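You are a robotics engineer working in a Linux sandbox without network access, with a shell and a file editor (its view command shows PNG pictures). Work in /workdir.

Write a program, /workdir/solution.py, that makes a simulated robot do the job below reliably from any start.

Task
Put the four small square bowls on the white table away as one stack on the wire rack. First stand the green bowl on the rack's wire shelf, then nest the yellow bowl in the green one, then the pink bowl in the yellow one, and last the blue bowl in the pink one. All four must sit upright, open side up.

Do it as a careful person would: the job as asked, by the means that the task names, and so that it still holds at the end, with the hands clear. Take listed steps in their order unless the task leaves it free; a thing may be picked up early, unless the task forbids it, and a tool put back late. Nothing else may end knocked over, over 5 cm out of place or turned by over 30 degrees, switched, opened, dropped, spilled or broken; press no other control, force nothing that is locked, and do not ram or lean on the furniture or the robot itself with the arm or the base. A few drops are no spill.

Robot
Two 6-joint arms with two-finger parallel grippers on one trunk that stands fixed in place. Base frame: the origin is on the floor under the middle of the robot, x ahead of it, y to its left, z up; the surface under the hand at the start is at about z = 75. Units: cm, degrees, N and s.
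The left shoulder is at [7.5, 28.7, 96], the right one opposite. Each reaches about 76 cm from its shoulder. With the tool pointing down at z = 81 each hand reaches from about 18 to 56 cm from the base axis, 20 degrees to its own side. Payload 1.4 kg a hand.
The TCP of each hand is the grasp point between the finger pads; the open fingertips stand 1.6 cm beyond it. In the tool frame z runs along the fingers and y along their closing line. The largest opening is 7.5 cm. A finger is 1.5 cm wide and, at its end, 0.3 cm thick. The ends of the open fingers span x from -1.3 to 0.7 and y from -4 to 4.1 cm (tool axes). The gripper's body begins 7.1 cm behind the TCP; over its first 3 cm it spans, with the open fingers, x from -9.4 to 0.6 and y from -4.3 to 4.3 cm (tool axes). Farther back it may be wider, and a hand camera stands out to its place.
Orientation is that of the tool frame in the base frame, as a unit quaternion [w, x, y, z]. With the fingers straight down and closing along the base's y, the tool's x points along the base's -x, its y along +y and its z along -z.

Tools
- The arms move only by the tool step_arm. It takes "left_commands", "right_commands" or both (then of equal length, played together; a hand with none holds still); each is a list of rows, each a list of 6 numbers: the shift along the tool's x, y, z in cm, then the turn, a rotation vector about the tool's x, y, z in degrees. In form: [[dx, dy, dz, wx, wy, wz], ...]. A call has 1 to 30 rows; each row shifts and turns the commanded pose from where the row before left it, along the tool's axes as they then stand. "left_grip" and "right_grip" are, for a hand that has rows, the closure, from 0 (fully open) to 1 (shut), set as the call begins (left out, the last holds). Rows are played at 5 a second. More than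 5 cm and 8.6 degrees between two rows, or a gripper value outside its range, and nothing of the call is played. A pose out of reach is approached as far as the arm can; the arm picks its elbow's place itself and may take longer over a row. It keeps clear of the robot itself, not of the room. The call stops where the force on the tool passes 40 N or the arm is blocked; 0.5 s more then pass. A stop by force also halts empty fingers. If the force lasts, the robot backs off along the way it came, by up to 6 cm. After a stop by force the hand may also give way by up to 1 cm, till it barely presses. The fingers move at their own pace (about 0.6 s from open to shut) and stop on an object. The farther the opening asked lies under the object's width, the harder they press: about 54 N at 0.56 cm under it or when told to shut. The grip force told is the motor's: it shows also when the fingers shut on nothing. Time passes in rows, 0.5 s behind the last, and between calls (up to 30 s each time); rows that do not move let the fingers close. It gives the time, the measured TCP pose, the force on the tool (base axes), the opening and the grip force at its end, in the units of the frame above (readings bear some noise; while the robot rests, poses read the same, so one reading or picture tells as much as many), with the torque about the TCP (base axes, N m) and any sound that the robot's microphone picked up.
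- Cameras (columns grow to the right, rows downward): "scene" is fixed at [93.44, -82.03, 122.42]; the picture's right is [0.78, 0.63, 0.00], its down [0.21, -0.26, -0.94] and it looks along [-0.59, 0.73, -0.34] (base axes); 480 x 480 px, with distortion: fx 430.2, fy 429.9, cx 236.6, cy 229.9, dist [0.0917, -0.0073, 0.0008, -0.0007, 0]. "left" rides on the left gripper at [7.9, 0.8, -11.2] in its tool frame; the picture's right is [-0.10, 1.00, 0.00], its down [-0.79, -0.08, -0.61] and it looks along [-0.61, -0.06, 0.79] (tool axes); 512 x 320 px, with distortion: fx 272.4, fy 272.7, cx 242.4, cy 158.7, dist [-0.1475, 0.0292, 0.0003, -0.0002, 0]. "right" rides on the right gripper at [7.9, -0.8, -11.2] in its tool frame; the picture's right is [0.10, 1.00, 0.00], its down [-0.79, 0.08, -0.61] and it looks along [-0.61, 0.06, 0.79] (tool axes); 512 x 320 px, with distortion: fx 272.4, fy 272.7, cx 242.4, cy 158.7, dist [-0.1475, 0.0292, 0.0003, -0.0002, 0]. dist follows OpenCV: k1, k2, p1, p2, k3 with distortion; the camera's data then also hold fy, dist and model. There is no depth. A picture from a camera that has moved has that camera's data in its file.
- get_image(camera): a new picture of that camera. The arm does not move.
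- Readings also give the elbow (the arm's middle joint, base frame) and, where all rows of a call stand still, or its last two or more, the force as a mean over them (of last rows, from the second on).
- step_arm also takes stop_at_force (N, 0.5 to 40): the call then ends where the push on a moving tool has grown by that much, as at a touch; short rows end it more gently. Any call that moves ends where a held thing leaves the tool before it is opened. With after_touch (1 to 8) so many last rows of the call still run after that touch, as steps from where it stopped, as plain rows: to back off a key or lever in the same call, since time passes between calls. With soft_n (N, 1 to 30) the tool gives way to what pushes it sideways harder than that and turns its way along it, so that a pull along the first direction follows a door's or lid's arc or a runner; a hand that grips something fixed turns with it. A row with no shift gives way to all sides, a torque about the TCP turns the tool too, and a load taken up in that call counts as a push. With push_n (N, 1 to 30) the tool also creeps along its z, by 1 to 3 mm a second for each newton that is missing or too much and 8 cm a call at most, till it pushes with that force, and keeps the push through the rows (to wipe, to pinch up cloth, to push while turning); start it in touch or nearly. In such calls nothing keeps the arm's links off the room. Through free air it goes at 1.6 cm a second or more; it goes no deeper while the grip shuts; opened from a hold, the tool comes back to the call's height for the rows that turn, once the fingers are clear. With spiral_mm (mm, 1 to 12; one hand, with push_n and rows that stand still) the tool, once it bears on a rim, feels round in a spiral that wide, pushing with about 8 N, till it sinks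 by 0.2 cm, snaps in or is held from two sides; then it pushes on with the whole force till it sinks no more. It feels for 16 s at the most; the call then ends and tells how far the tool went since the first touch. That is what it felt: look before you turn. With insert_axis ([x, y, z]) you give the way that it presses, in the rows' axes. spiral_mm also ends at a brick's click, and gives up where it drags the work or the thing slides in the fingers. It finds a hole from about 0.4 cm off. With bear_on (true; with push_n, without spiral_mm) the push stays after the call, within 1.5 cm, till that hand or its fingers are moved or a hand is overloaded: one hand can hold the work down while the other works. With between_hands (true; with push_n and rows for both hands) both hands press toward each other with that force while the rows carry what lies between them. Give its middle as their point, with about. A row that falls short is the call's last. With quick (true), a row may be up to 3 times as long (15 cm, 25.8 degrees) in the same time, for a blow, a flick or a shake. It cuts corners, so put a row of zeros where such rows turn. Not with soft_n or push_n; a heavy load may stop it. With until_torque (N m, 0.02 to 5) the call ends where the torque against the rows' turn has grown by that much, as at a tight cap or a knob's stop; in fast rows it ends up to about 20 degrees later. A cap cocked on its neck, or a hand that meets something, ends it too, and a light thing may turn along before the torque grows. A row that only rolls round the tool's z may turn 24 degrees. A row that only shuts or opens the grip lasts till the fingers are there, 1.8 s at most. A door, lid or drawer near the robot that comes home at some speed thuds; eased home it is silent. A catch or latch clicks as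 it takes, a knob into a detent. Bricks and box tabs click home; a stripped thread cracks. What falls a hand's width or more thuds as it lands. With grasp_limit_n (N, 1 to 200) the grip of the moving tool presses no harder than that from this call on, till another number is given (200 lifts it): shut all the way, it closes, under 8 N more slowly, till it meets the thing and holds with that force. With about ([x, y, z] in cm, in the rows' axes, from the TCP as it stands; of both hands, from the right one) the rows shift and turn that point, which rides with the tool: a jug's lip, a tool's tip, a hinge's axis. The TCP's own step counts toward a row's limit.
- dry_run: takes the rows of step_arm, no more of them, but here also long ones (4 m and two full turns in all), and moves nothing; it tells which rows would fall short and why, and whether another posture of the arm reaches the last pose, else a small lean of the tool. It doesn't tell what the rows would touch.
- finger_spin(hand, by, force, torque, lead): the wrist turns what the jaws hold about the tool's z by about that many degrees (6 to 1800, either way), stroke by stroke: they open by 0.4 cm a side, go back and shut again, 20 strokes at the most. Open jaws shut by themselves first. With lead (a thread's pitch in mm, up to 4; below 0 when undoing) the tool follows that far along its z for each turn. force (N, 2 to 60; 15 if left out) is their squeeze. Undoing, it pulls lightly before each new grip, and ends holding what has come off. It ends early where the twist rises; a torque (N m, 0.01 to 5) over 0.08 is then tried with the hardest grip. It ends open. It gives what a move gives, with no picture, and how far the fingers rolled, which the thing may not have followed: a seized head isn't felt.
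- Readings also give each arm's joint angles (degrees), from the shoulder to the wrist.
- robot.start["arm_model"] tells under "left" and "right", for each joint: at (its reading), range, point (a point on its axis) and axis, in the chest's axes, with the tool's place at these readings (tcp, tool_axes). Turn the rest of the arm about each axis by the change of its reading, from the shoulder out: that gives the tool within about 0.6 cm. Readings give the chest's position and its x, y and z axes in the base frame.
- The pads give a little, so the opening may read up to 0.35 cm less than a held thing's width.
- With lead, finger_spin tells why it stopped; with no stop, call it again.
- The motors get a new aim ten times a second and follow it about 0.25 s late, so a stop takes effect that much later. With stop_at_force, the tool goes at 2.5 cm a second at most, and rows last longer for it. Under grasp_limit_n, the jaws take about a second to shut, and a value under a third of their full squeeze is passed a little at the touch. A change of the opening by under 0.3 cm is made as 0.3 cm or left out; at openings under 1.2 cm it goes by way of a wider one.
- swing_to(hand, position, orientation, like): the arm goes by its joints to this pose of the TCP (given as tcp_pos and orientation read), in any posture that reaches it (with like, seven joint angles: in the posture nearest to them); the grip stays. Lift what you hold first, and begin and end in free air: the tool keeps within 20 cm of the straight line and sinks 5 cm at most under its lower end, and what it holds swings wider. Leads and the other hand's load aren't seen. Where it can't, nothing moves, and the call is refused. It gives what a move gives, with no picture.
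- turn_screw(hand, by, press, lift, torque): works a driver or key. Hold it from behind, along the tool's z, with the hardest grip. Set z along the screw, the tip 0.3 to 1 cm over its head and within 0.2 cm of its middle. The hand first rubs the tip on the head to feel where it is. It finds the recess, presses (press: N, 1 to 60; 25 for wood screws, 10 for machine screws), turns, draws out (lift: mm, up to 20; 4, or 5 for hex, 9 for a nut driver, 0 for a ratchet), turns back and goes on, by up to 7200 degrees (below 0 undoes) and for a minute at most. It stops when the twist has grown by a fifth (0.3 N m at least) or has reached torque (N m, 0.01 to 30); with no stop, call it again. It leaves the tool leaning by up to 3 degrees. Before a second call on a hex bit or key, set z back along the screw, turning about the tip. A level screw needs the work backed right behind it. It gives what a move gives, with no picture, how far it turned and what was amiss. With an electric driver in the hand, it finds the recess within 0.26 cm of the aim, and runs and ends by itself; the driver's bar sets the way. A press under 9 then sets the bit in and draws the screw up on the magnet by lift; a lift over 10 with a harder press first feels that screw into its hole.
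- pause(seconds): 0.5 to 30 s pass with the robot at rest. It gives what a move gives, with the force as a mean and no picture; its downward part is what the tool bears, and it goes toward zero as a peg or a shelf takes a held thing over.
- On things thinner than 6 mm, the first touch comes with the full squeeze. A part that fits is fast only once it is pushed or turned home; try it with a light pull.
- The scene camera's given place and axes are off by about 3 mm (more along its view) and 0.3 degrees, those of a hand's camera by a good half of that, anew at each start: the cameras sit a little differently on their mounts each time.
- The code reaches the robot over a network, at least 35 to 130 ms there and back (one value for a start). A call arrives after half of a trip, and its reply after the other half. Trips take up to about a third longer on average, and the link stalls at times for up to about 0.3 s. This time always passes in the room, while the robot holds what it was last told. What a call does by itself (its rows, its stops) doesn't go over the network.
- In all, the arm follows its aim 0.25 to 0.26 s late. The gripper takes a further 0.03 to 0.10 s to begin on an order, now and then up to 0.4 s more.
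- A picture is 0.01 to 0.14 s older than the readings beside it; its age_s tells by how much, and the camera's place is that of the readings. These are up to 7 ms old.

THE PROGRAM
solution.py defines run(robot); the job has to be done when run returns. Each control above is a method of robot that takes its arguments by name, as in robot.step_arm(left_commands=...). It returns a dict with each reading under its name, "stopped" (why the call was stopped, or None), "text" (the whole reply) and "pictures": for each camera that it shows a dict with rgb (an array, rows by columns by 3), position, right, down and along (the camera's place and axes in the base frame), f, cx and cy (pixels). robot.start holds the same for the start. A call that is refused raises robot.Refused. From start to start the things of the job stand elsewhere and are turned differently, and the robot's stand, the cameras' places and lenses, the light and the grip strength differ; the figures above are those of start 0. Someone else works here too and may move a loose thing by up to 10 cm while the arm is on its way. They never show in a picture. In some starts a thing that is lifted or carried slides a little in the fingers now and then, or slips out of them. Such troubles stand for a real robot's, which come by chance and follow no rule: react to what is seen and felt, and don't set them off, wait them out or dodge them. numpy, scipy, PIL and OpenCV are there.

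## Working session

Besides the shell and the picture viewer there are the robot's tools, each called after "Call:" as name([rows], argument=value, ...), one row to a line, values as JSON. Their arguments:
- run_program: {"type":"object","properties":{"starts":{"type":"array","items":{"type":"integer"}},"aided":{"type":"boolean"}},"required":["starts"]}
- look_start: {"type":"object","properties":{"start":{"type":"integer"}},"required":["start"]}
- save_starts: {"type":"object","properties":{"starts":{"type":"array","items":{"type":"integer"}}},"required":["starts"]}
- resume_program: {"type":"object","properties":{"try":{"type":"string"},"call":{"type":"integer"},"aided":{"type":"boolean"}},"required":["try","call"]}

Start 0 reads:
t: 0.0
left_tcp_pos: [25.49, 9.64, 103.09]
left_orientation: [0.001, 0.002, 1.0, -0.005]
left_force: [-1.1, 0.7, 0.6]
left_ft_torque: [0.01, 0.02, -0.01]
left_gripper_width: 7.5
left_finger_force: 0.0
left_joint angles: [40.3, 9.8, 0.0, 82.3, 87.5, 89.6, 40.1]
left_elbow: [10.99, 25.8, 121.97]
right_tcp_pos: [24.84, -48.03, 102.94]
right_orientation: [-0.001, 0.002, 1.0, -0.004]
right_force: [-0.3, -0.3, 0.5]
right_ft_torque: [-0.04, 0.0, -0.02]
right_gripper_width: 7.5
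right_finger_force: 0.0
right_joint angles: [-37.5, 5.5, 0.0, 87.6, 86.7, 90.5, -37.3]
right_elbow: [9.62, -32.79, 122.3]
chest position: [-0.02, 0.0, 96.0]
chest axes: [[1.0, -0.0002, 0.0], [0.0002, 1.0, 0.0], [0.0, 0.0, 1.0]]
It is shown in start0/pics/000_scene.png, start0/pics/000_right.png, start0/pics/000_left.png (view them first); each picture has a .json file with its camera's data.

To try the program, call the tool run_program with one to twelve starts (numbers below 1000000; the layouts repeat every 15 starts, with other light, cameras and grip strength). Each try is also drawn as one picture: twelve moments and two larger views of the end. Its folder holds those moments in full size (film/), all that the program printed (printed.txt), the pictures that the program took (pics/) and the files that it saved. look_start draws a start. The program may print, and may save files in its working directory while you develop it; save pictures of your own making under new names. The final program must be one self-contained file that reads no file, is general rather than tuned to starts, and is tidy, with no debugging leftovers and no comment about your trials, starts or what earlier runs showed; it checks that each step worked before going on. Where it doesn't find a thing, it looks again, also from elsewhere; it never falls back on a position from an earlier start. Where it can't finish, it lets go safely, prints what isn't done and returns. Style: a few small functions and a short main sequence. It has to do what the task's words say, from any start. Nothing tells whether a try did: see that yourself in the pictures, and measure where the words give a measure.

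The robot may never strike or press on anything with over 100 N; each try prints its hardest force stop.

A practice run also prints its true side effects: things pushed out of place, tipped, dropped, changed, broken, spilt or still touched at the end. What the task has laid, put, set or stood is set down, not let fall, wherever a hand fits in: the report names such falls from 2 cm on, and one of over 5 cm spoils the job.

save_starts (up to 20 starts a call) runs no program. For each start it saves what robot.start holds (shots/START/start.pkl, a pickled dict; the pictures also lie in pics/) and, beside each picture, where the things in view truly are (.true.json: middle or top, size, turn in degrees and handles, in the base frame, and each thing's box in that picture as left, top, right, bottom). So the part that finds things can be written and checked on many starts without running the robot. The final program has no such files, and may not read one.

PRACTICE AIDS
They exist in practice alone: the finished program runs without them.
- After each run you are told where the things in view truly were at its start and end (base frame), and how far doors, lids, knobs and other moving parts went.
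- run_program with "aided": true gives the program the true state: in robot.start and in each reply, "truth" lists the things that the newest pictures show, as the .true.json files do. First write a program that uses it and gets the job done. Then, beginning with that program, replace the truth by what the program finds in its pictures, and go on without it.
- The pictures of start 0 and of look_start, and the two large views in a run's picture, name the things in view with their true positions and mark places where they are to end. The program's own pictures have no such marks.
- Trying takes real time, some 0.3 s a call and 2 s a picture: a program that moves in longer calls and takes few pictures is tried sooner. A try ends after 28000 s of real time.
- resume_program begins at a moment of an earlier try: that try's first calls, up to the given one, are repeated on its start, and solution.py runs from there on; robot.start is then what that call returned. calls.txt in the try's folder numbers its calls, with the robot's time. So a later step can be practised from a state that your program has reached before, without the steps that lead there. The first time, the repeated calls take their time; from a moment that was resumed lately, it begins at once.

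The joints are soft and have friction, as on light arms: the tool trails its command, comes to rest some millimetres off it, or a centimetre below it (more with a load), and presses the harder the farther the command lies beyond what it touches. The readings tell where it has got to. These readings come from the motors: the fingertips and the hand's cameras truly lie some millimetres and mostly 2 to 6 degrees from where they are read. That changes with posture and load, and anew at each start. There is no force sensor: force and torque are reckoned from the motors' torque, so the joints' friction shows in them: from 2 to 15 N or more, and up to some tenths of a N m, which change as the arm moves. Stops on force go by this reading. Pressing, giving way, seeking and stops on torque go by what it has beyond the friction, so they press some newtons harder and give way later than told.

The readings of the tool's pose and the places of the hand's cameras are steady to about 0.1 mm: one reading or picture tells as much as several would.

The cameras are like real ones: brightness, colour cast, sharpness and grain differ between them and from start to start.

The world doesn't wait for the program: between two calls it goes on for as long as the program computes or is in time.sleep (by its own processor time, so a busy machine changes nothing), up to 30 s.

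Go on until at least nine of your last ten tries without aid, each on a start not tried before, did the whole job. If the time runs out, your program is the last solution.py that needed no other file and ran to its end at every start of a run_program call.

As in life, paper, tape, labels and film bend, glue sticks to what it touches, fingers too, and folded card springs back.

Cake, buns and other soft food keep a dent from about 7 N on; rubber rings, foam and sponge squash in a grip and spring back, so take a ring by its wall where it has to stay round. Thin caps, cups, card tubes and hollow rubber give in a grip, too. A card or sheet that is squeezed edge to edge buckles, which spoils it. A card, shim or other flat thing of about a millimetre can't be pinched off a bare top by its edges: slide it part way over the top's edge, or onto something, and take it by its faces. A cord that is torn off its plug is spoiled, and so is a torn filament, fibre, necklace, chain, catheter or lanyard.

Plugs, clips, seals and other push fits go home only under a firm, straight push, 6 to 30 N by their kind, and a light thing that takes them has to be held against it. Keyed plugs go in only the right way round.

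```bash
cd /workdir; ls -laR . | head -50; cat start0/pics/*.json; nproc; free -g; python3 -c "import cv2, scipy, numpy; print(cv2.__version__, scipy.__version__, numpy.__version__)"; pip list 2>/dev/null
```

```text
.:
total 16
drwxr-xr-x  4 agent agent 4096 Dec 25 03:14 .
drwxr-xr-x 22 root  root  4096 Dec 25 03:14 ..
drwxr-xr-x  2 agent agent 4096 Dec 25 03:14 pics
drwxr-xr-x  3 agent agent 4096 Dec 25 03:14 start0

./pics:
total 8
drwxr-xr-x 2 agent agent 4096 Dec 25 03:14 .
drwxr-xr-x 4 agent agent 4096 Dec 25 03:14 ..

./start0:
total 12
drwxr-xr-x 3 agent agent 4096 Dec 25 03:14 .
drwxr-xr-x 4 agent agent 4096 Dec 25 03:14 ..
drwxr-xr-x 2 agent agent 4096 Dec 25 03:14 pics

./start0/pics:
total 664
drwxr-xr-x 2 agent agent   4096 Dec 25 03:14 .
drwxr-xr-x 3 agent agent   4096 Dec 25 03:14 ..
-rw-r--r-- 1 agent agent    271 Jan  1  1970 000_left.json
-rw-r--r-- 1 agent agent 203929 Jan  1  1970 000_left.png
-rw-r--r-- 1 agent agent    273 Jan  1  1970 000_right.json
-rw-r--r-- 1 agent agent 202759 Jan  1  1970 000_right.png
-rw-r--r-- 1 agent agent    272 Jan  1  1970 000_scene.json
-rw-r--r-- 1 agent agent 248645 Jan  1  1970 000_scene.png
{"position": [17.49, 10.55, 114.33], "right": [0.1007, 0.9949, -0.0103], "down": [0.786, -0.0732, 0.614], "along": [0.61, -0.07, -0.7893], "f": 272.4, "cx": 242.4, "cy": 158.7, "fy": 272.7, "dist": [-0.1475, 0.0292, 0.0003, -0.0002, 0], "model": "radial", "age_s": 0.023}{"position": [17.07, -48.54, 114.28], "right": [-0.0939, 0.9955, -0.0092], "down": [0.7886, 0.08, 0.6097], "along": [0.6078, 0.05, -0.7926], "f": 272.4, "cx": 242.4, "cy": 158.7, "fy": 272.7, "dist": [-0.1475, 0.0292, 0.0003, -0.0002, 0], "model": "radial", "age_s": 0.015}{"position": [93.44, -82.03, 122.42], "right": [0.775, 0.6319, 0.0], "down": [0.2128, -0.261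, -0.9416], "along": [-0.595, 0.7297, -0.3368], "f": 430.2, "cx": 236.6, "cy": 229.9, "fy": 429.9, "dist": [0.0917, -0.0073, 0.0008, -0.0007, 0], "model": "radial", "age_s": 0.032}2
               total        used        free      shared  buff/cache   available
Mem:               3           0           3           0           0           3
Swap:              0           0           0
4.12.0 1.16.1 2.3.5
```

View /workdir/start0/pics/000_scene.png

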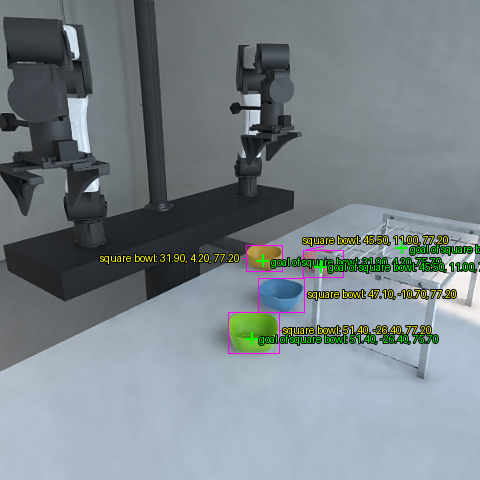

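View /workdir/start0/pics/000_right.png

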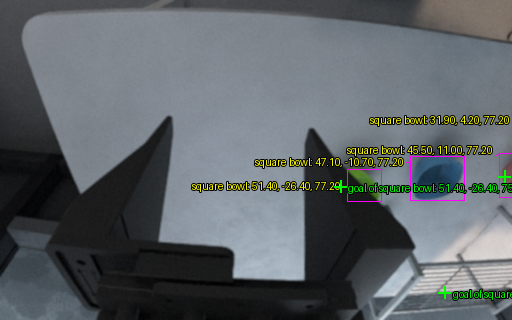

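View /workdir/start0/pics/000_left.png

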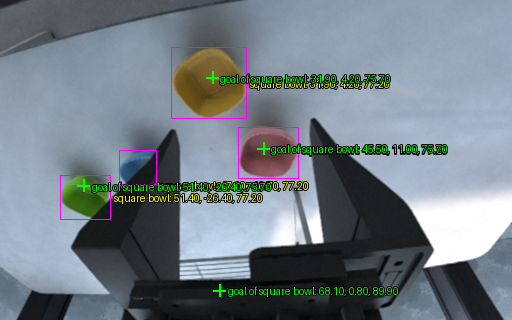

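Call:
save_starts(starts=[0,1,2,3,4,5,6,7,8,9,10,11,12,13,14,15,16,17,18,19])

```text
shots/0: start.pkl, pics/000_scene.true.json, pics/000_right.true.json, pics/000_left.true.json
shots/1: start.pkl, pics/000_scene.true.json, pics/000_right.true.json, pics/000_left.true.json
shots/2: start.pkl, pics/000_scene.true.json, pics/000_right.true.json, pics/000_left.true.json
shots/3: start.pkl, pics/000_scene.true.json, pics/000_right.true.json, pics/000_left.true.json
shots/4: start.pkl, pics/000_scene.true.json, pics/000_right.true.json, pics/000_left.true.json
shots/5: start.pkl, pics/000_scene.true.json, pics/000_right.true.json, pics/000_left.true.json
shots/6: start.pkl, pics/000_scene.true.json, pics/000_right.true.json, pics/000_left.true.json
shots/7: start.pkl, pics/000_scene.true.json, pics/000_right.true.json, pics/000_left.true.json
shots/8: start.pkl, pics/000_scene.true.json, pics/000_right.true.json, pics/000_left.true.json
shots/9: start.pkl, pics/000_scene.true.json, pics/000_right.true.json, pics/000_left.true.json
shots/10: start.pkl, pics/000_scene.true.json, pics/000_right.true.json, pics/000_left.true.json
shots/11: start.pkl, pics/000_scene.true.json, pics/000_right.true.json, pics/000_left.true.json
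shots/12: start.pkl, pics/000_scene.true.json, pics/000_right.true.json, pics/000_left.true.json
start 13: the simulator could not run this start; take another
start 14: the simulator could not run this start; take another
shots/15: start.pkl, pics/000_scene.true.json, pics/000_right.true.json, pics/000_left.true.json
shots/16: start.pkl, pics/000_scene.true.json, pics/000_right.true.json, pics/000_left.true.json
shots/17: start.pkl, pics/000_scene.true.json, pics/000_right.true.json, pics/000_left.true.json
shots/18: start.pkl, pics/000_scene.true.json, pics/000_right.true.json, pics/000_left.true.json
shots/19: start.pkl, pics/000_scene.true.json, pics/000_right.true.json, pics/000_left.true.json
```

```bash
cd /workdir; ls -R shots/0; cat shots/0/pics/000_scene.true.json; echo; cat shots/0/pics/000_left.true.json; echo; python3 -c "
import pickle, pprint
d=pickle.load(open('shots/0/start.pkl','rb'))
for k,v in d.items():
    if k=='pictures':
        for c,p in v.items():
            print(c,{a:(b.shape if a=='rgb' else b) for a,b in p.items()})
    else:
        print(k, pprint.pformat(v,width=200))
"
```

```text
shots/0:
pics
start.pkl

shots/0/pics:
000_left.json
000_left.png
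000_left.true.json
000_right.json
000_right.png
000_right.true.json
000_scene.json
000_scene.png
000_scene.true.json
{"time_s": 0.0, "things": [{"name": "square bowl", "centre": [51.4, -26.4, 77.2], "size": [9.4, 9.4, 4.4], "yaw": -48.0, "tilt": 0, "foot_top_z": [75.0, 79.4], "box": [228, 312, 279, 353]}, {"name": "wire rack", "top": [68.1, 0.8, 89.9], "size": [29.0, 18.8], "yaw": -90.0}, {"name": "square bowl", "centre": [31.9, 4.2, 77.2], "size": [9.4, 9.4, 4.4], "yaw": 115.0, "tilt": 0, "foot_top_z": [75.0, 79.4], "box": [246, 245, 282, 271]}, {"name": "square bowl", "centre": [45.5, 11.0, 77.2], "size": [9.4, 9.4, 4.4], "yaw": -20.0, "tilt": 0, "foot_top_z": [75.0, 79.4], "box": [303, 250, 343, 277]}, {"name": "yellow bowl", "top": [31.9, 4.2, 75.4], "size": [4.2, 4.2], "yaw": 115.0}, {"name": "square bowl", "centre": [47.1, -10.7, 77.2], "size": [9.4, 9.4, 4.4], "yaw": -169.0, "tilt": 0, "foot_top_z": [75.0, 79.4], "box": [258, 278, 304, 312]}, {"name": "pink bowl", "top": [45.5, 11.0, 75.4], "size": [4.2, 4.2], "yaw": -20.0}]}
{"time_s": 0.0, "things": [{"name": "square bowl", "centre": [51.4, -26.4, 77.2], "size": [9.4, 9.4, 4.4], "yaw": -48.0, "tilt": 0, "foot_top_z": [75.0, 79.4], "box": [60, 175, 110, 219]}, {"name": "wire rack", "top": [68.1, 0.8, 89.9], "size": [29.0, 18.8], "yaw": -90.0}, {"name": "square bowl", "centre": [31.9, 4.2, 77.2], "size": [9.4, 9.4, 4.4], "yaw": 115.0, "tilt": 0, "foot_top_z": [75.0, 79.4], "box": [171, 47, 246, 118]}, {"name": "square bowl", "centre": [45.5, 11.0, 77.2], "size": [9.4, 9.4, 4.4], "yaw": -20.0, "tilt": 0, "foot_top_z": [75.0, 79.4], "box": [238, 127, 298, 178]}, {"name": "yellow bowl", "top": [31.9, 4.2, 75.4], "size": [4.2, 4.2], "yaw": 115.0}, {"name": "square bowl", "centre": [47.1, -10.7, 77.2], "size": [9.4, 9.4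, 4.4], "yaw": -169.0, "tilt": 0, "foot_top_z": [75.0, 79.4], "box": [119, 150, 156, 184]}, {"name": "pink bowl", "top": [45.5, 11.0, 75.4], "size": [4.2, 4.2], "yaw": -20.0}]}
stopped None
text ('t: 0.0\n'
 'left_tcp_pos: [25.49, 9.64, 103.09]\n'
 'left_orientation: [0.001, 0.002, 1.0, -0.005]\n'
 'left_force: [-1.1, 0.7, 0.6]\n'
 'left_ft_torque: [0.01, 0.02, -0.01]\n'
 'left_gripper_width: 7.5\n'
 'left_finger_force: 0.0\n'
 'left_joint angles: [40.3, 9.8, 0.0, 82.3, 87.5, 89.6, 40.1]\n'
 'left_elbow: [10.99, 25.8, 121.97]\n'
 'right_tcp_pos: [24.84, -48.03, 102.94]\n'
 'right_orientation: [-0.001, 0.002, 1.0, -0.004]\n'
 'right_force: [-0.3, -0.3, 0.5]\n'
 'right_ft_torque: [-0.04, 0.0, -0.02]\n'
 'right_gripper_width: 7.5\n'
 'right_finger_force: 0.0\n'
 'right_joint angles: [-37.5, 5.5, 0.0, 87.6, 86.7, 90.5, -37.3]\n'
 'right_elbow: [9.62, -32.79, 122.3]\n'
 'chest position: [-0.02, 0.0, 96.0]\n'
 'chest axes: [[1.0, -0.0002, 0.0], [0.0002, 1.0, 0.0], [0.0, 0.0, 1.0]]')
t 0.0
left_tcp_pos [25.49, 9.64, 103.09]
left_orientation [0.001, 0.002, 1.0, -0.005]
left_force [-1.1, 0.7, 0.6]
left_ft_torque [0.01, 0.02, -0.01]
left_gripper_width 7.5
left_finger_force 0.0
left_joint angles [40.3, 9.8, 0.0, 82.3, 87.5, 89.6, 40.1]
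left_elbow [10.99, 25.8, 121.97]
right_tcp_pos [24.84, -48.03, 102.94]
right_orientation [-0.001, 0.002, 1.0, -0.004]
right_force [-0.3, -0.3, 0.5]
right_ft_torque [-0.04, 0.0, -0.02]
right_gripper_width 7.5
right_finger_force 0.0
right_joint angles [-37.5, 5.5, 0.0, 87.6, 86.7, 90.5, -37.3]
right_elbow [9.62, -32.79, 122.3]
chest position [-0.02, 0.0, 96.0]
chest axes [[1.0, -0.0002, 0.0], [0.0002, 1.0, 0.0], [0.0, 0.0, 1.0]]
scene {'position': array([ 93.44, -82.03, 122.42]), 'right': array([0.775 , 0.6319, 0.    ]), 'down': array([ 0.2128, -0.261 , -0.9416]), 'along': array([-0.595 ,  0.7297, -0.3368]), 'f': 430.2, 'cx': 236.6, 'cy': 229.9, 'fy': 429.9, 'dist': array([ 0.0917, -0.0073,  0.0008, -0.0007,  0.    ]), 'model': 'radial', 'age_s': 0.032, 'rgb': (480, 480, 3)}
right {'position': array([ 17.07, -48.54, 114.28]), 'right': array([-0.0939,  0.9955, -0.0092]), 'down': array([0.7886, 0.08  , 0.6097]), 'along': array([ 0.6078,  0.05  , -0.7926]), 'f': 272.4, 'cx': 242.4, 'cy': 158.7, 'fy': 272.7, 'dist': array([-0.1475,  0.0292,  0.0003, -0.0002,  0.    ]), 'model': 'radial', 'age_s': 0.015, 'rgb': (320, 512, 3)}
left {'position': array([ 17.49,  10.55, 114.33]), 'right': array([ 0.1007,  0.9949, -0.0103]), 'down': array([ 0.786 , -0.0732,  0.614 ]), 'along': array([ 0.61  , -0.07  , -0.7893]), 'f': 272.4, 'cx': 242.4, 'cy': 158.7, 'fy': 272.7, 'dist': array([-0.1475,  0.0292,  0.0003, -0.0002,  0.    ]), 'model': 'radial', 'age_s': 0.023, 'rgb': (320, 512, 3)}
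arm_model {'left': {'at': [40.29, 9.79, 0.0, 82.28, 87.48, 89.62, 40.14],
          'axis': [[0.0, 0.0, -1.0], [0.6466, 0.7628, 0.0], [0.0, 0.0, 0.0], [0.6466, 0.7628, 0.0], [0.6466, 0.7628, 0.0], [0.7628, -0.6466, 0.0078], [-0.0016, 0.0101, 0.9999]],
          'point': [[6.0, 30.0, -4.09], [7.52, 28.7, 0.0], [7.52, 28.7, 0.0], [10.95, 25.8, 26.02], [29.79, 9.83, 31.13], [32.85, 7.24, 23.76], [29.84, 9.76, 20.2]],
          'range': [[-148.0, 173.0], [-88.0, 118.0], [0.0, 0.0], [2.0, 175.0], [-88.0, 88.0], [2.0, 178.0], [-118.0, 118.0]],
          'slides': [False, False, False, False, False, False, False],
          'tcp': [25.46, 9.64, 7.09],
          'tool_axes': [[-1.0, 0.0026, -0.0017], [0.0027, 0.9999, -0.0101], [0.0016, -0.0101, -0.9999]]},
 'right': {'at': [-37.51, 5.48, 0.0, 87.6, 86.7, 90.5, -37.34],
           'axis': [[0.0, 0.0, 1.0], [0.6089, 0.7933, 0.0], [0.0, 0.0, 0.0], [0.6089, 0.7933, 0.0], [0.6089, 0.7933, 0.0], [-0.7933, 0.6089, -0.0038], [-0.0023, -0.0092, -1.0]],
           'point': [[6.0, -30.0, -4.09], [7.59, -31.22, 0.0], [7.59, -31.22, 0.0], [9.59, -32.75, 26.28], [29.25, -47.84, 30.95], [32.41, -50.27, 23.57], [29.27, -47.9, 20.02]],
           'range': [[-148.0, 173.0], [-88.0, 118.0], [0.0, 0.0], [2.0, 175.0], [-88.0, 88.0], [2.0, 178.0], [-118.0, 118.0]],
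           'slides': [False, False, False, False, False, False, False],
           'tcp': [24.84, -48.0, 6.93],
           'tool_axes': [[-1.0, 0.0031, 0.0023], [0.003, 1.0, -0.0092], [-0.0023, -0.0092, -1.0]]}}
```

```bash
cd /workdir; mkdir -p dev; cat > dev/summ.py <<'E'
import pickle, json, glob, os, numpy as np, sys
from PIL import Image, ImageDraw
ss=sorted(int(os.path.basename(p)) for p in glob.glob('shots/*'))
for s in ss:
    d=pickle.load(open(f'shots/{s}/start.pkl','rb'))
    T={}
    for c in ['scene','left','right']:
        for t in json.load(open(f'shots/{s}/pics/000_{c}.true.json'))['things']:
            T[(t['name'],tuple(t.get('centre',t.get('top'))))]=t
    print('START',s,'L',d['left_tcp_pos'],'R',d['right_tcp_pos'],'chest',d['chest position'], 'cam',d['pictures']['scene']['position'], d['pictures']['scene']['f'])
    for k,t in T.items():
        print('   ',k,t['size'],t['yaw'],t.get('foot_top_z',''))
E
python3 dev/summ.py
cat > dev/mont.py <<'E'
import pickle, sys, numpy as np
from PIL import Image, ImageDraw
cam=sys.argv[1]; ss=[int(a) for a in sys.argv[3:]]
ims=[]
for s in ss:
    d=pickle.load(open(f'shots/{s}/start.pkl','rb'))
    im=Image.fromarray(d['pictures'][cam]['rgb']); ImageDraw.Draw(im).text((4,4),str(s),fill=(255,0,0)); ims.append(im)
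w,h=ims[0].size; n=3
M=Image.new('RGB',(w*n,h*((len(ims)+n-1)//n)))
for i,im in enumerate(ims): M.paste(im,(w*(i%n),h*(i//n)))
M.save(sys.argv[2])
E
python3 dev/mont.py scene dev/m1.png 0 1 2 3 4 5 6 7 8; python3 dev/mont.py scene dev/m2.png 9 10 11 12 15 16 17 18 19;  python3 dev/mont.py left dev/m3.png 0 1 2 3 4 5 6 7 8 9 10 11
```

```text
START 0 L [25.49, 9.64, 103.09] R [24.84, -48.03, 102.94] chest [-0.02, 0.0, 96.0] cam [ 93.44 -82.03 122.42] 430.2
    ('square bowl', (51.4, -26.4, 77.2)) [9.4, 9.4, 4.4] -48.0 [75.0, 79.4]
    ('wire rack', (68.1, 0.8, 89.9)) [29.0, 18.8] -90.0 
    ('square bowl', (31.9, 4.2, 77.2)) [9.4, 9.4, 4.4] 115.0 [75.0, 79.4]
    ('square bowl', (45.5, 11.0, 77.2)) [9.4, 9.4, 4.4] -20.0 [75.0, 79.4]
    ('yellow bowl', (31.9, 4.2, 75.4)) [4.2, 4.2] 115.0 
    ('square bowl', (47.1, -10.7, 77.2)) [9.4, 9.4, 4.4] -169.0 [75.0, 79.4]
    ('pink bowl', (45.5, 11.0, 75.4)) [4.2, 4.2] -20.0 
START 1 L [30.58, 29.83, 103.23] R [18.18, -53.55, 103.07] chest [0.01, 0.02, 96.02] cam [  0.77  66.87 115.46] 654.2
    ('square bowl', (46.1, -53.6, 77.2)) [9.4, 9.4, 4.4] -14.0 [75.0, 79.4]
    ('wire rack', (67.3, -29.0, 89.9)) [29.0, 18.8] -135.0 
    ('square bowl', (36.7, -3.9, 77.2)) [9.4, 9.4, 4.4] 75.0 [75.0, 79.4]
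    ('green bowl', (46.1, -53.6, 75.4)) [4.2, 4.2] -14.0 
    ('square bowl', (59.8, -4.4, 77.2)) [9.4, 9.4, 4.4] -69.0 [75.0, 79.4]
    ('yellow bowl', (36.7, -3.9, 75.4)) [4.2, 4.2] 75.0 
    ('square bowl', (46.1, -19.6, 77.2)) [9.4, 9.4, 4.4] 105.0 [75.0, 79.4]
    ('pink bowl', (59.8, -4.4, 75.4)) [4.2, 4.2] -69.0 
START 2 L [30.65, 29.94, 102.95] R [19.13, -53.19, 102.83] chest [0.01, 0.02, 96.0] cam [ 89.23  51.29 135.  ] 376.6
    ('square bowl', (48.7, -57.9, 77.2)) [9.4, 9.4, 4.4] -93.0 [75.0, 79.4]
    ('wire rack', (70.0, -25.3, 89.9)) [29.0, 18.8] -135.0 
    ('square bowl', (39.0, 3.5, 77.2)) [9.4, 9.4, 4.4] 35.0 [75.0, 79.4]
    ('green bowl', (48.7, -57.9, 75.4)) [4.2, 4.2] -93.0 
    ('square bowl', (58.5, -5.4, 77.2)) [9.4, 9.4, 4.4] -53.0 [75.0, 79.4]
    ('yellow bowl', (39.0, 3.5, 75.4)) [4.2, 4.2] 35.0 
    ('square bowl', (49.6, -16.1, 77.2)) [9.4, 9.4, 4.4] 103.0 [75.0, 79.4]
    ('pink bowl', (58.5, -5.4, 75.4)) [4.2, 4.2] -53.0 
START 3 L [25.46, 9.65, 103.11] R [27.06, -45.15, 103.0] chest [-0.0, 0.01, 96.0] cam [ 30.21 108.66 133.92] 654.2
    ('square bowl', (71.3, -22.2, 77.2)) [9.4, 9.4, 4.4] -26.0 [75.0, 79.4]
    ('wire rack', (68.1, 7.9, 89.9)) [29.0, 18.8] -90.0 
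    ('square bowl', (27.7, 14.1, 77.2)) [9.4, 9.4, 4.4] 6.0 [75.0, 79.4]
    ('square bowl', (46.8, 17.7, 77.2)) [9.4, 9.4, 4.4] -128.0 [75.0, 79.4]
    ('yellow bowl', (27.7, 14.1, 75.4)) [4.2, 4.2] 6.0 
    ('square bowl', (48.6, -5.4, 77.2)) [9.4, 9.4, 4.4] -172.0 [75.0, 79.4]
    ('pink bowl', (46.8, 17.7, 75.4)) [4.2, 4.2] -128.0 
START 4 L [30.59, 29.79, 103.11] R [32.44, -33.97, 103.12] chest [-0.01, -0.0, 95.99] cam [  -7.94 -103.43  114.82] 484.7
    ('square bowl', (31.3, -52.3, 77.2)) [9.4, 9.4, 4.4] 176.0 [75.0, 79.4]
    ('wire rack', (58.7, -37.6, 89.9)) [29.0, 18.8] -135.0 
    ('square bowl', (30.5, -7.0, 77.2)) [9.4, 9.4, 4.4] 31.0 [75.0, 79.4]
    ('green bowl', (31.3, -52.3, 75.4)) [4.2, 4.2] 176.0 
    ('square bowl', (49.0, -12.8, 77.2)) [9.4, 9.4, 4.4] 22.0 [75.0, 79.4]
    ('yellow bowl', (30.5, -7.0, 75.4)) [4.2, 4.2] 31.0 
    ('square bowl', (35.7, -26.5, 77.2)) [9.4, 9.4, 4.4] -122.0 [75.0, 79.4]
    ('pink bowl', (49.0, -12.8, 75.4)) [4.2, 4.2] 22.0 
    ('wire rack', (58.6, -38.0, 83.5)) [33.0, 21.1, 17.1] -135.0 [75.0, 92.1]
START 5 L [29.19, 16.12, 103.13] R [27.13, -45.1, 103.05] chest [0.01, 0.01, 95.99] cam [ 82.87 -86.63 120.53] 433.2
    ('square bowl', (73.1, -23.0, 77.2)) [9.4, 9.4, 4.4] -149.0 [75.0, 79.4]
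    ('wire rack', (67.2, 11.6, 89.9)) [29.0, 18.8] -90.0 
    ('square bowl', (30.8, 13.3, 77.2)) [9.4, 9.4, 4.4] -127.0 [75.0, 79.4]
    ('square bowl', (45.3, 19.1, 77.2)) [9.4, 9.4, 4.4] -95.0 [75.0, 79.4]
    ('yellow bowl', (30.8, 13.3, 75.4)) [4.2, 4.2] -127.0 
    ('square bowl', (49.4, -5.7, 77.2)) [9.4, 9.4, 4.4] -87.0 [75.0, 79.4]
    ('pink bowl', (45.3, 19.1, 75.4)) [4.2, 4.2] -95.0 
    ('wire rack', (67.4, 11.2, 83.5)) [33.0, 21.1, 17.1] -90.0 [75.0, 92.1]
START 6 L [25.07, 11.73, 103.15] R [25.89, -46.48, 103.19] chest [0.0, -0.0, 95.99] cam [ 73.67 -88.07 128.92] 400.9
    ('square bowl', (65.5, -31.8, 77.2)) [9.4, 9.4, 4.4] 150.0 [75.0, 79.4]
    ('wire rack', (73.0, 6.6, 89.9)) [29.0, 18.8] -90.0 
    ('square bowl', (32.2, 8.0, 77.2)) [9.4, 9.4, 4.4] 8.0 [75.0, 79.4]
    ('green bowl', (65.5, -31.8, 75.4)) [4.2, 4.2] 150.0 
    ('square bowl', (48.4, 18.1, 77.2)) [9.4, 9.4, 4.4] 141.0 [75.0, 79.4]
    ('yellow bowl', (32.2, 8.0, 75.4)) [4.2, 4.2] 8.0 
    ('square bowl', (48.1, -2.9, 77.2)) [9.4, 9.4, 4.4] 30.0 [75.0, 79.4]
    ('pink bowl', (48.4, 18.1, 75.4)) [4.2, 4.2] 141.0 
START 7 L [25.24, 9.99, 103.13] R [28.85, -16.68, 103.25] chest [0.01, 0.0, 95.99] cam [112.82 -50.08 123.82] 538.1
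    ('square bowl', (66.7, -24.2, 77.2)) [9.4, 9.4, 4.4] 8.0 [75.0, 79.4]
    ('wire rack', (76.3, 6.6, 89.9)) [29.0, 18.8] -90.0 
    ('square bowl', (37.9, -0.5, 77.2)) [9.4, 9.4, 4.4] -15.0 [75.0, 79.4]
    ('green bowl', (66.7, -24.2, 75.4)) [4.2, 4.2] 8.0 
    ('square bowl', (52.2, 16.2, 77.2)) [9.4, 9.4, 4.4] -149.0 [75.0, 79.4]
    ('yellow bowl', (37.9, -0.5, 75.4)) [4.2, 4.2] -15.0 
    ('square bowl', (54.9, -10.8, 77.2)) [9.4, 9.4, 4.4] -110.0 [75.0, 79.4]
    ('pink bowl', (52.2, 16.2, 75.4)) [4.2, 4.2] -149.0 
START 8 L [30.58, 30.03, 103.27] R [30.99, -24.36, 103.25] chest [0.0, 0.0, 96.0] cam [106.93 -77.72 130.25] 502.7
    ('square bowl', (71.5, -43.8, 77.2)) [9.4, 9.4, 4.4] -96.0 [75.0, 79.4]
    ('wire rack', (68.1, -8.9, 89.9)) [29.0, 18.8] -90.0 
    ('square bowl', (28.0, -7.3, 77.2)) [9.4, 9.4, 4.4] 75.0 [75.0, 79.4]
    ('green bowl', (71.5, -43.8, 75.4)) [4.2, 4.2] -96.0 
    ('square bowl', (43.4, 3.0, 77.2)) [9.4, 9.4, 4.4] 73.0 [75.0, 79.4]
    ('yellow bowl', (28.0, -7.3, 75.4)) [4.2, 4.2] 75.0 
    ('square bowl', (44.9, -21.7, 77.2)) [9.4, 9.4, 4.4] 167.0 [75.0, 79.4]
    ('pink bowl', (43.4, 3.0, 75.4)) [4.2, 4.2] 73.0 
    ('wire rack', (68.3, -9.3, 83.5)) [33.0, 21.1, 17.1] -90.0 [75.0, 92.1]
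START 9 L [39.68, 29.83, 88.44] R [39.7, -29.76, 88.52] chest [-0.0, 0.01, 96.0] cam [108.31  33.74 128.48] 416.1
    ('square bowl', (20.4, -73.6, 77.2)) [9.4, 9.4, 4.4] -78.0 [75.0, 79.4]
    ('wire rack', (44.6, -51.7, 89.9)) [29.0, 18.8] -135.0 
    ('square bowl', (20.1, -22.6, 77.2)) [9.4, 9.4, 4.4] -63.0 [75.0, 79.4]
    ('green bowl', (20.4, -73.6, 75.4)) [4.2, 4.2] -78.0 
    ('square bowl', (40.7, -25.5, 77.2)) [9.4, 9.4, 4.4] 112.0 [75.0, 79.4]
    ('yellow bowl', (20.1, -22.6, 75.4)) [4.2, 4.2] -63.0 
    ('square bowl', (17.3, -47.2, 77.2)) [9.4, 9.4, 4.4] -17.0 [75.0, 79.4]
    ('pink bowl', (40.7, -25.5, 75.4)) [4.2, 4.2] 112.0 
    ('wire rack', (44.5, -52.1, 83.5)) [33.0, 21.1, 17.1] -135.0 [75.0, 92.1]
START 10 L [30.55, 30.01, 103.2] R [24.23, -48.73, 103.12] chest [-0.02, 0.0, 96.0] cam [ 63.25  65.69 131.68] 550.2
    ('square bowl', (54.8, -39.4, 77.2)) [9.4, 9.4, 4.4] 46.0 [75.0, 79.4]
    ('wire rack', (70.8, -11.9, 89.9)) [29.0, 18.8] -135.0 
    ('square bowl', (42.4, 10.6, 77.2)) [9.4, 9.4, 4.4] -40.0 [75.0, 79.4]
    ('green bowl', (54.8, -39.4, 75.4)) [4.2, 4.2] 46.0 
    ('square bowl', (61.2, 9.9, 77.2)) [9.4, 9.4, 4.4] -10.0 [75.0, 79.4]
    ('yellow bowl', (42.4, 10.6, 75.4)) [4.2, 4.2] -40.0 
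    ('square bowl', (51.5, -4.4, 77.2)) [9.4, 9.4, 4.4] 138.0 [75.0, 79.4]
    ('pink bowl', (61.2, 9.9, 75.4)) [4.2, 4.2] -10.0 
START 11 L [30.53, 29.81, 103.16] R [20.86, -51.65, 103.02] chest [0.01, 0.01, 96.01] cam [   2.66 -128.48  114.6 ] 654.2
    ('square bowl', (63.7, -37.9, 77.2)) [9.4, 9.4, 4.4] -74.0 [75.0, 79.4]
    ('wire rack', (73.1, -7.7, 89.9)) [29.0, 18.8] -90.0 
    ('square bowl', (33.0, -6.5, 77.2)) [9.4, 9.4, 4.4] -126.0 [75.0, 79.4]
    ('green bowl', (63.7, -37.9, 75.4)) [4.2, 4.2] -74.0 
    ('square bowl', (49.0, -3.5, 77.2)) [9.4, 9.4, 4.4] 25.0 [75.0, 79.4]
    ('yellow bowl', (33.0, -6.5, 75.4)) [4.2, 4.2] -126.0 
    ('square bowl', (53.0, -23.9, 77.2)) [9.4, 9.4, 4.4] -79.0 [75.0, 79.4]
    ('pink bowl', (49.0, -3.5, 75.4)) [4.2, 4.2] 25.0 
START 12 L [31.54, 23.57, 103.16] R [39.69, -29.97, 88.45] chest [0.0, 0.0, 96.01] cam [ 97.31 -50.09 129.23] 464.3
    ('square bowl', (57.4, -11.2, 77.2)) [9.4, 9.4, 4.4] -39.0 [75.0, 79.4]
    ('wire rack', (68.1, 19.4, 89.9)) [29.0, 18.8] -90.0 
    ('square bowl', (30.7, 13.1, 77.2)) [9.4, 9.4, 4.4] 169.0 [75.0, 79.4]
    ('green bowl', (57.4, -11.2, 75.4)) [4.2, 4.2] -39.0 
    ('square bowl', (48.0, 24.7, 77.2)) [9.4, 9.4, 4.4] 19.0 [75.0, 79.4]
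    ('yellow bowl', (30.7, 13.1, 75.4)) [4.2, 4.2] 169.0 
    ('square bowl', (50.0, 4.6, 77.2)) [9.4, 9.4, 4.4] 118.0 [75.0, 79.4]
    ('pink bowl', (48.0, 24.7, 75.4)) [4.2, 4.2] 19.0 
    ('wire rack', (68.3, 19.0, 83.5)) [33.0, 21.1, 17.1] -90.0 [75.0, 92.1]
START 15 L [25.18, 10.84, 103.13] R [24.58, -47.65, 102.92] chest [0.0, 0.01, 96.0] cam [  85.29 -128.45  117.15] 654.2
    ('square bowl', (51.4, -26.4, 77.2)) [9.4, 9.4, 4.4] -48.0 [75.0, 79.4]
    ('wire rack', (68.1, 0.8, 89.9)) [29.0, 18.8] -90.0 
    ('square bowl', (31.9, 4.2, 77.2)) [9.4, 9.4, 4.4] 115.0 [75.0, 79.4]
    ('green bowl', (51.4, -26.4, 75.4)) [4.2, 4.2] -48.0 
    ('square bowl', (45.5, 11.0, 77.2)) [9.4, 9.4, 4.4] -20.0 [75.0, 79.4]
    ('yellow bowl', (31.9, 4.2, 75.4)) [4.2, 4.2] 115.0 
    ('square bowl', (47.1, -10.7, 77.2)) [9.4, 9.4, 4.4] -169.0 [75.0, 79.4]
    ('pink bowl', (45.5, 11.0, 75.4)) [4.2, 4.2] -20.0 
START 16 L [30.56, 30.03, 103.2] R [18.15, -53.13, 103.15] chest [-0.01, -0.01, 95.98] cam [122.78   1.04 128.39] 372.4
    ('square bowl', (46.1, -53.6, 77.2)) [9.4, 9.4, 4.4] -14.0 [75.0, 79.4]
    ('wire rack', (67.2, -29.1, 89.9)) [29.0, 18.8] -135.0 
    ('square bowl', (36.7, -3.9, 77.2)) [9.4, 9.4, 4.4] 75.0 [75.0, 79.4]
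    ('green bowl', (46.1, -53.6, 75.4)) [4.2, 4.2] -14.0 
    ('square bowl', (59.8, -4.4, 77.2)) [9.4, 9.4, 4.4] -69.0 [75.0, 79.4]
    ('yellow bowl', (36.7, -3.9, 75.4)) [4.2, 4.2] 75.0 
    ('square bowl', (46.1, -19.7, 77.2)) [9.4, 9.4, 4.4] 105.0 [75.0, 79.4]
    ('pink bowl', (59.8, -4.4, 75.4)) [4.2, 4.2] -69.0 
START 17 L [30.64, 30.02, 103.13] R [19.04, -52.86, 103.13] chest [0.01, -0.0, 96.01] cam [ 51.28  70.09 127.02] 461.1
    ('square bowl', (48.7, -57.9, 77.2)) [9.4, 9.4, 4.4] -93.0 [75.0, 79.4]
    ('wire rack', (70.0, -25.3, 89.9)) [29.0, 18.8] -135.0 
    ('square bowl', (39.0, 3.5, 77.2)) [9.4, 9.4, 4.4] 35.0 [75.0, 79.4]
    ('green bowl', (48.7, -57.9, 75.4)) [4.2, 4.2] -93.0 
    ('square bowl', (58.5, -5.4, 77.2)) [9.4, 9.4, 4.4] -53.0 [75.0, 79.4]
    ('yellow bowl', (39.0, 3.5, 75.4)) [4.2, 4.2] 35.0 
    ('square bowl', (49.6, -16.1, 77.2)) [9.4, 9.4, 4.4] 103.0 [75.0, 79.4]
    ('pink bowl', (58.5, -5.4, 75.4)) [4.2, 4.2] -53.0 
START 18 L [24.83, 11.1, 103.22] R [39.55, -30.03, 88.42] chest [-0.0, -0.02, 96.03] cam [ 91.44 -72.38 131.77] 532.8
    ('square bowl', (71.3, -22.2, 77.2)) [9.4, 9.4, 4.4] -26.0 [75.0, 79.4]
    ('wire rack', (68.1, 7.9, 89.9)) [29.0, 18.8] -90.0 
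    ('square bowl', (27.7, 14.1, 77.2)) [9.4, 9.4, 4.4] 6.0 [75.0, 79.4]
    ('green bowl', (71.3, -22.2, 75.4)) [4.2, 4.2] -26.0 
    ('square bowl', (46.8, 17.7, 77.2)) [9.4, 9.4, 4.4] -128.0 [75.0, 79.4]
    ('yellow bowl', (27.7, 14.1, 75.4)) [4.2, 4.2] 6.0 
    ('square bowl', (48.6, -5.4, 77.2)) [9.4, 9.4, 4.4] -172.0 [75.0, 79.4]
    ('pink bowl', (46.8, 17.7, 75.4)) [4.2, 4.2] -128.0 
START 19 L [30.59, 29.79, 103.12] R [28.35, -35.67, 103.19] chest [0.01, -0.01, 96.0] cam [ 65.55  68.38 115.66] 540.8
    ('square bowl', (31.3, -52.3, 77.2)) [9.4, 9.4, 4.4] 176.0 [75.0, 79.4]
    ('wire rack', (58.7, -37.6, 89.9)) [29.0, 18.8] -135.0 
    ('square bowl', (30.5, -7.0, 77.2)) [9.4, 9.4, 4.4] 31.0 [75.0, 79.4]
    ('green bowl', (31.3, -52.3, 75.4)) [4.2, 4.2] 176.0 
    ('square bowl', (49.0, -12.8, 77.2)) [9.4, 9.4, 4.4] 22.0 [75.0, 79.4]
    ('yellow bowl', (30.5, -7.0, 75.4)) [4.2, 4.2] 31.0 
    ('square bowl', (35.7, -26.5, 77.2)) [9.4, 9.4, 4.4] -122.0 [75.0, 79.4]
    ('pink bowl', (49.0, -12.8, 75.4)) [4.2, 4.2] 22.0 
    ('wire rack', (58.6, -38.0, 83.5)) [33.0, 21.1, 17.1] -135.0 [75.0, 92.1]
```

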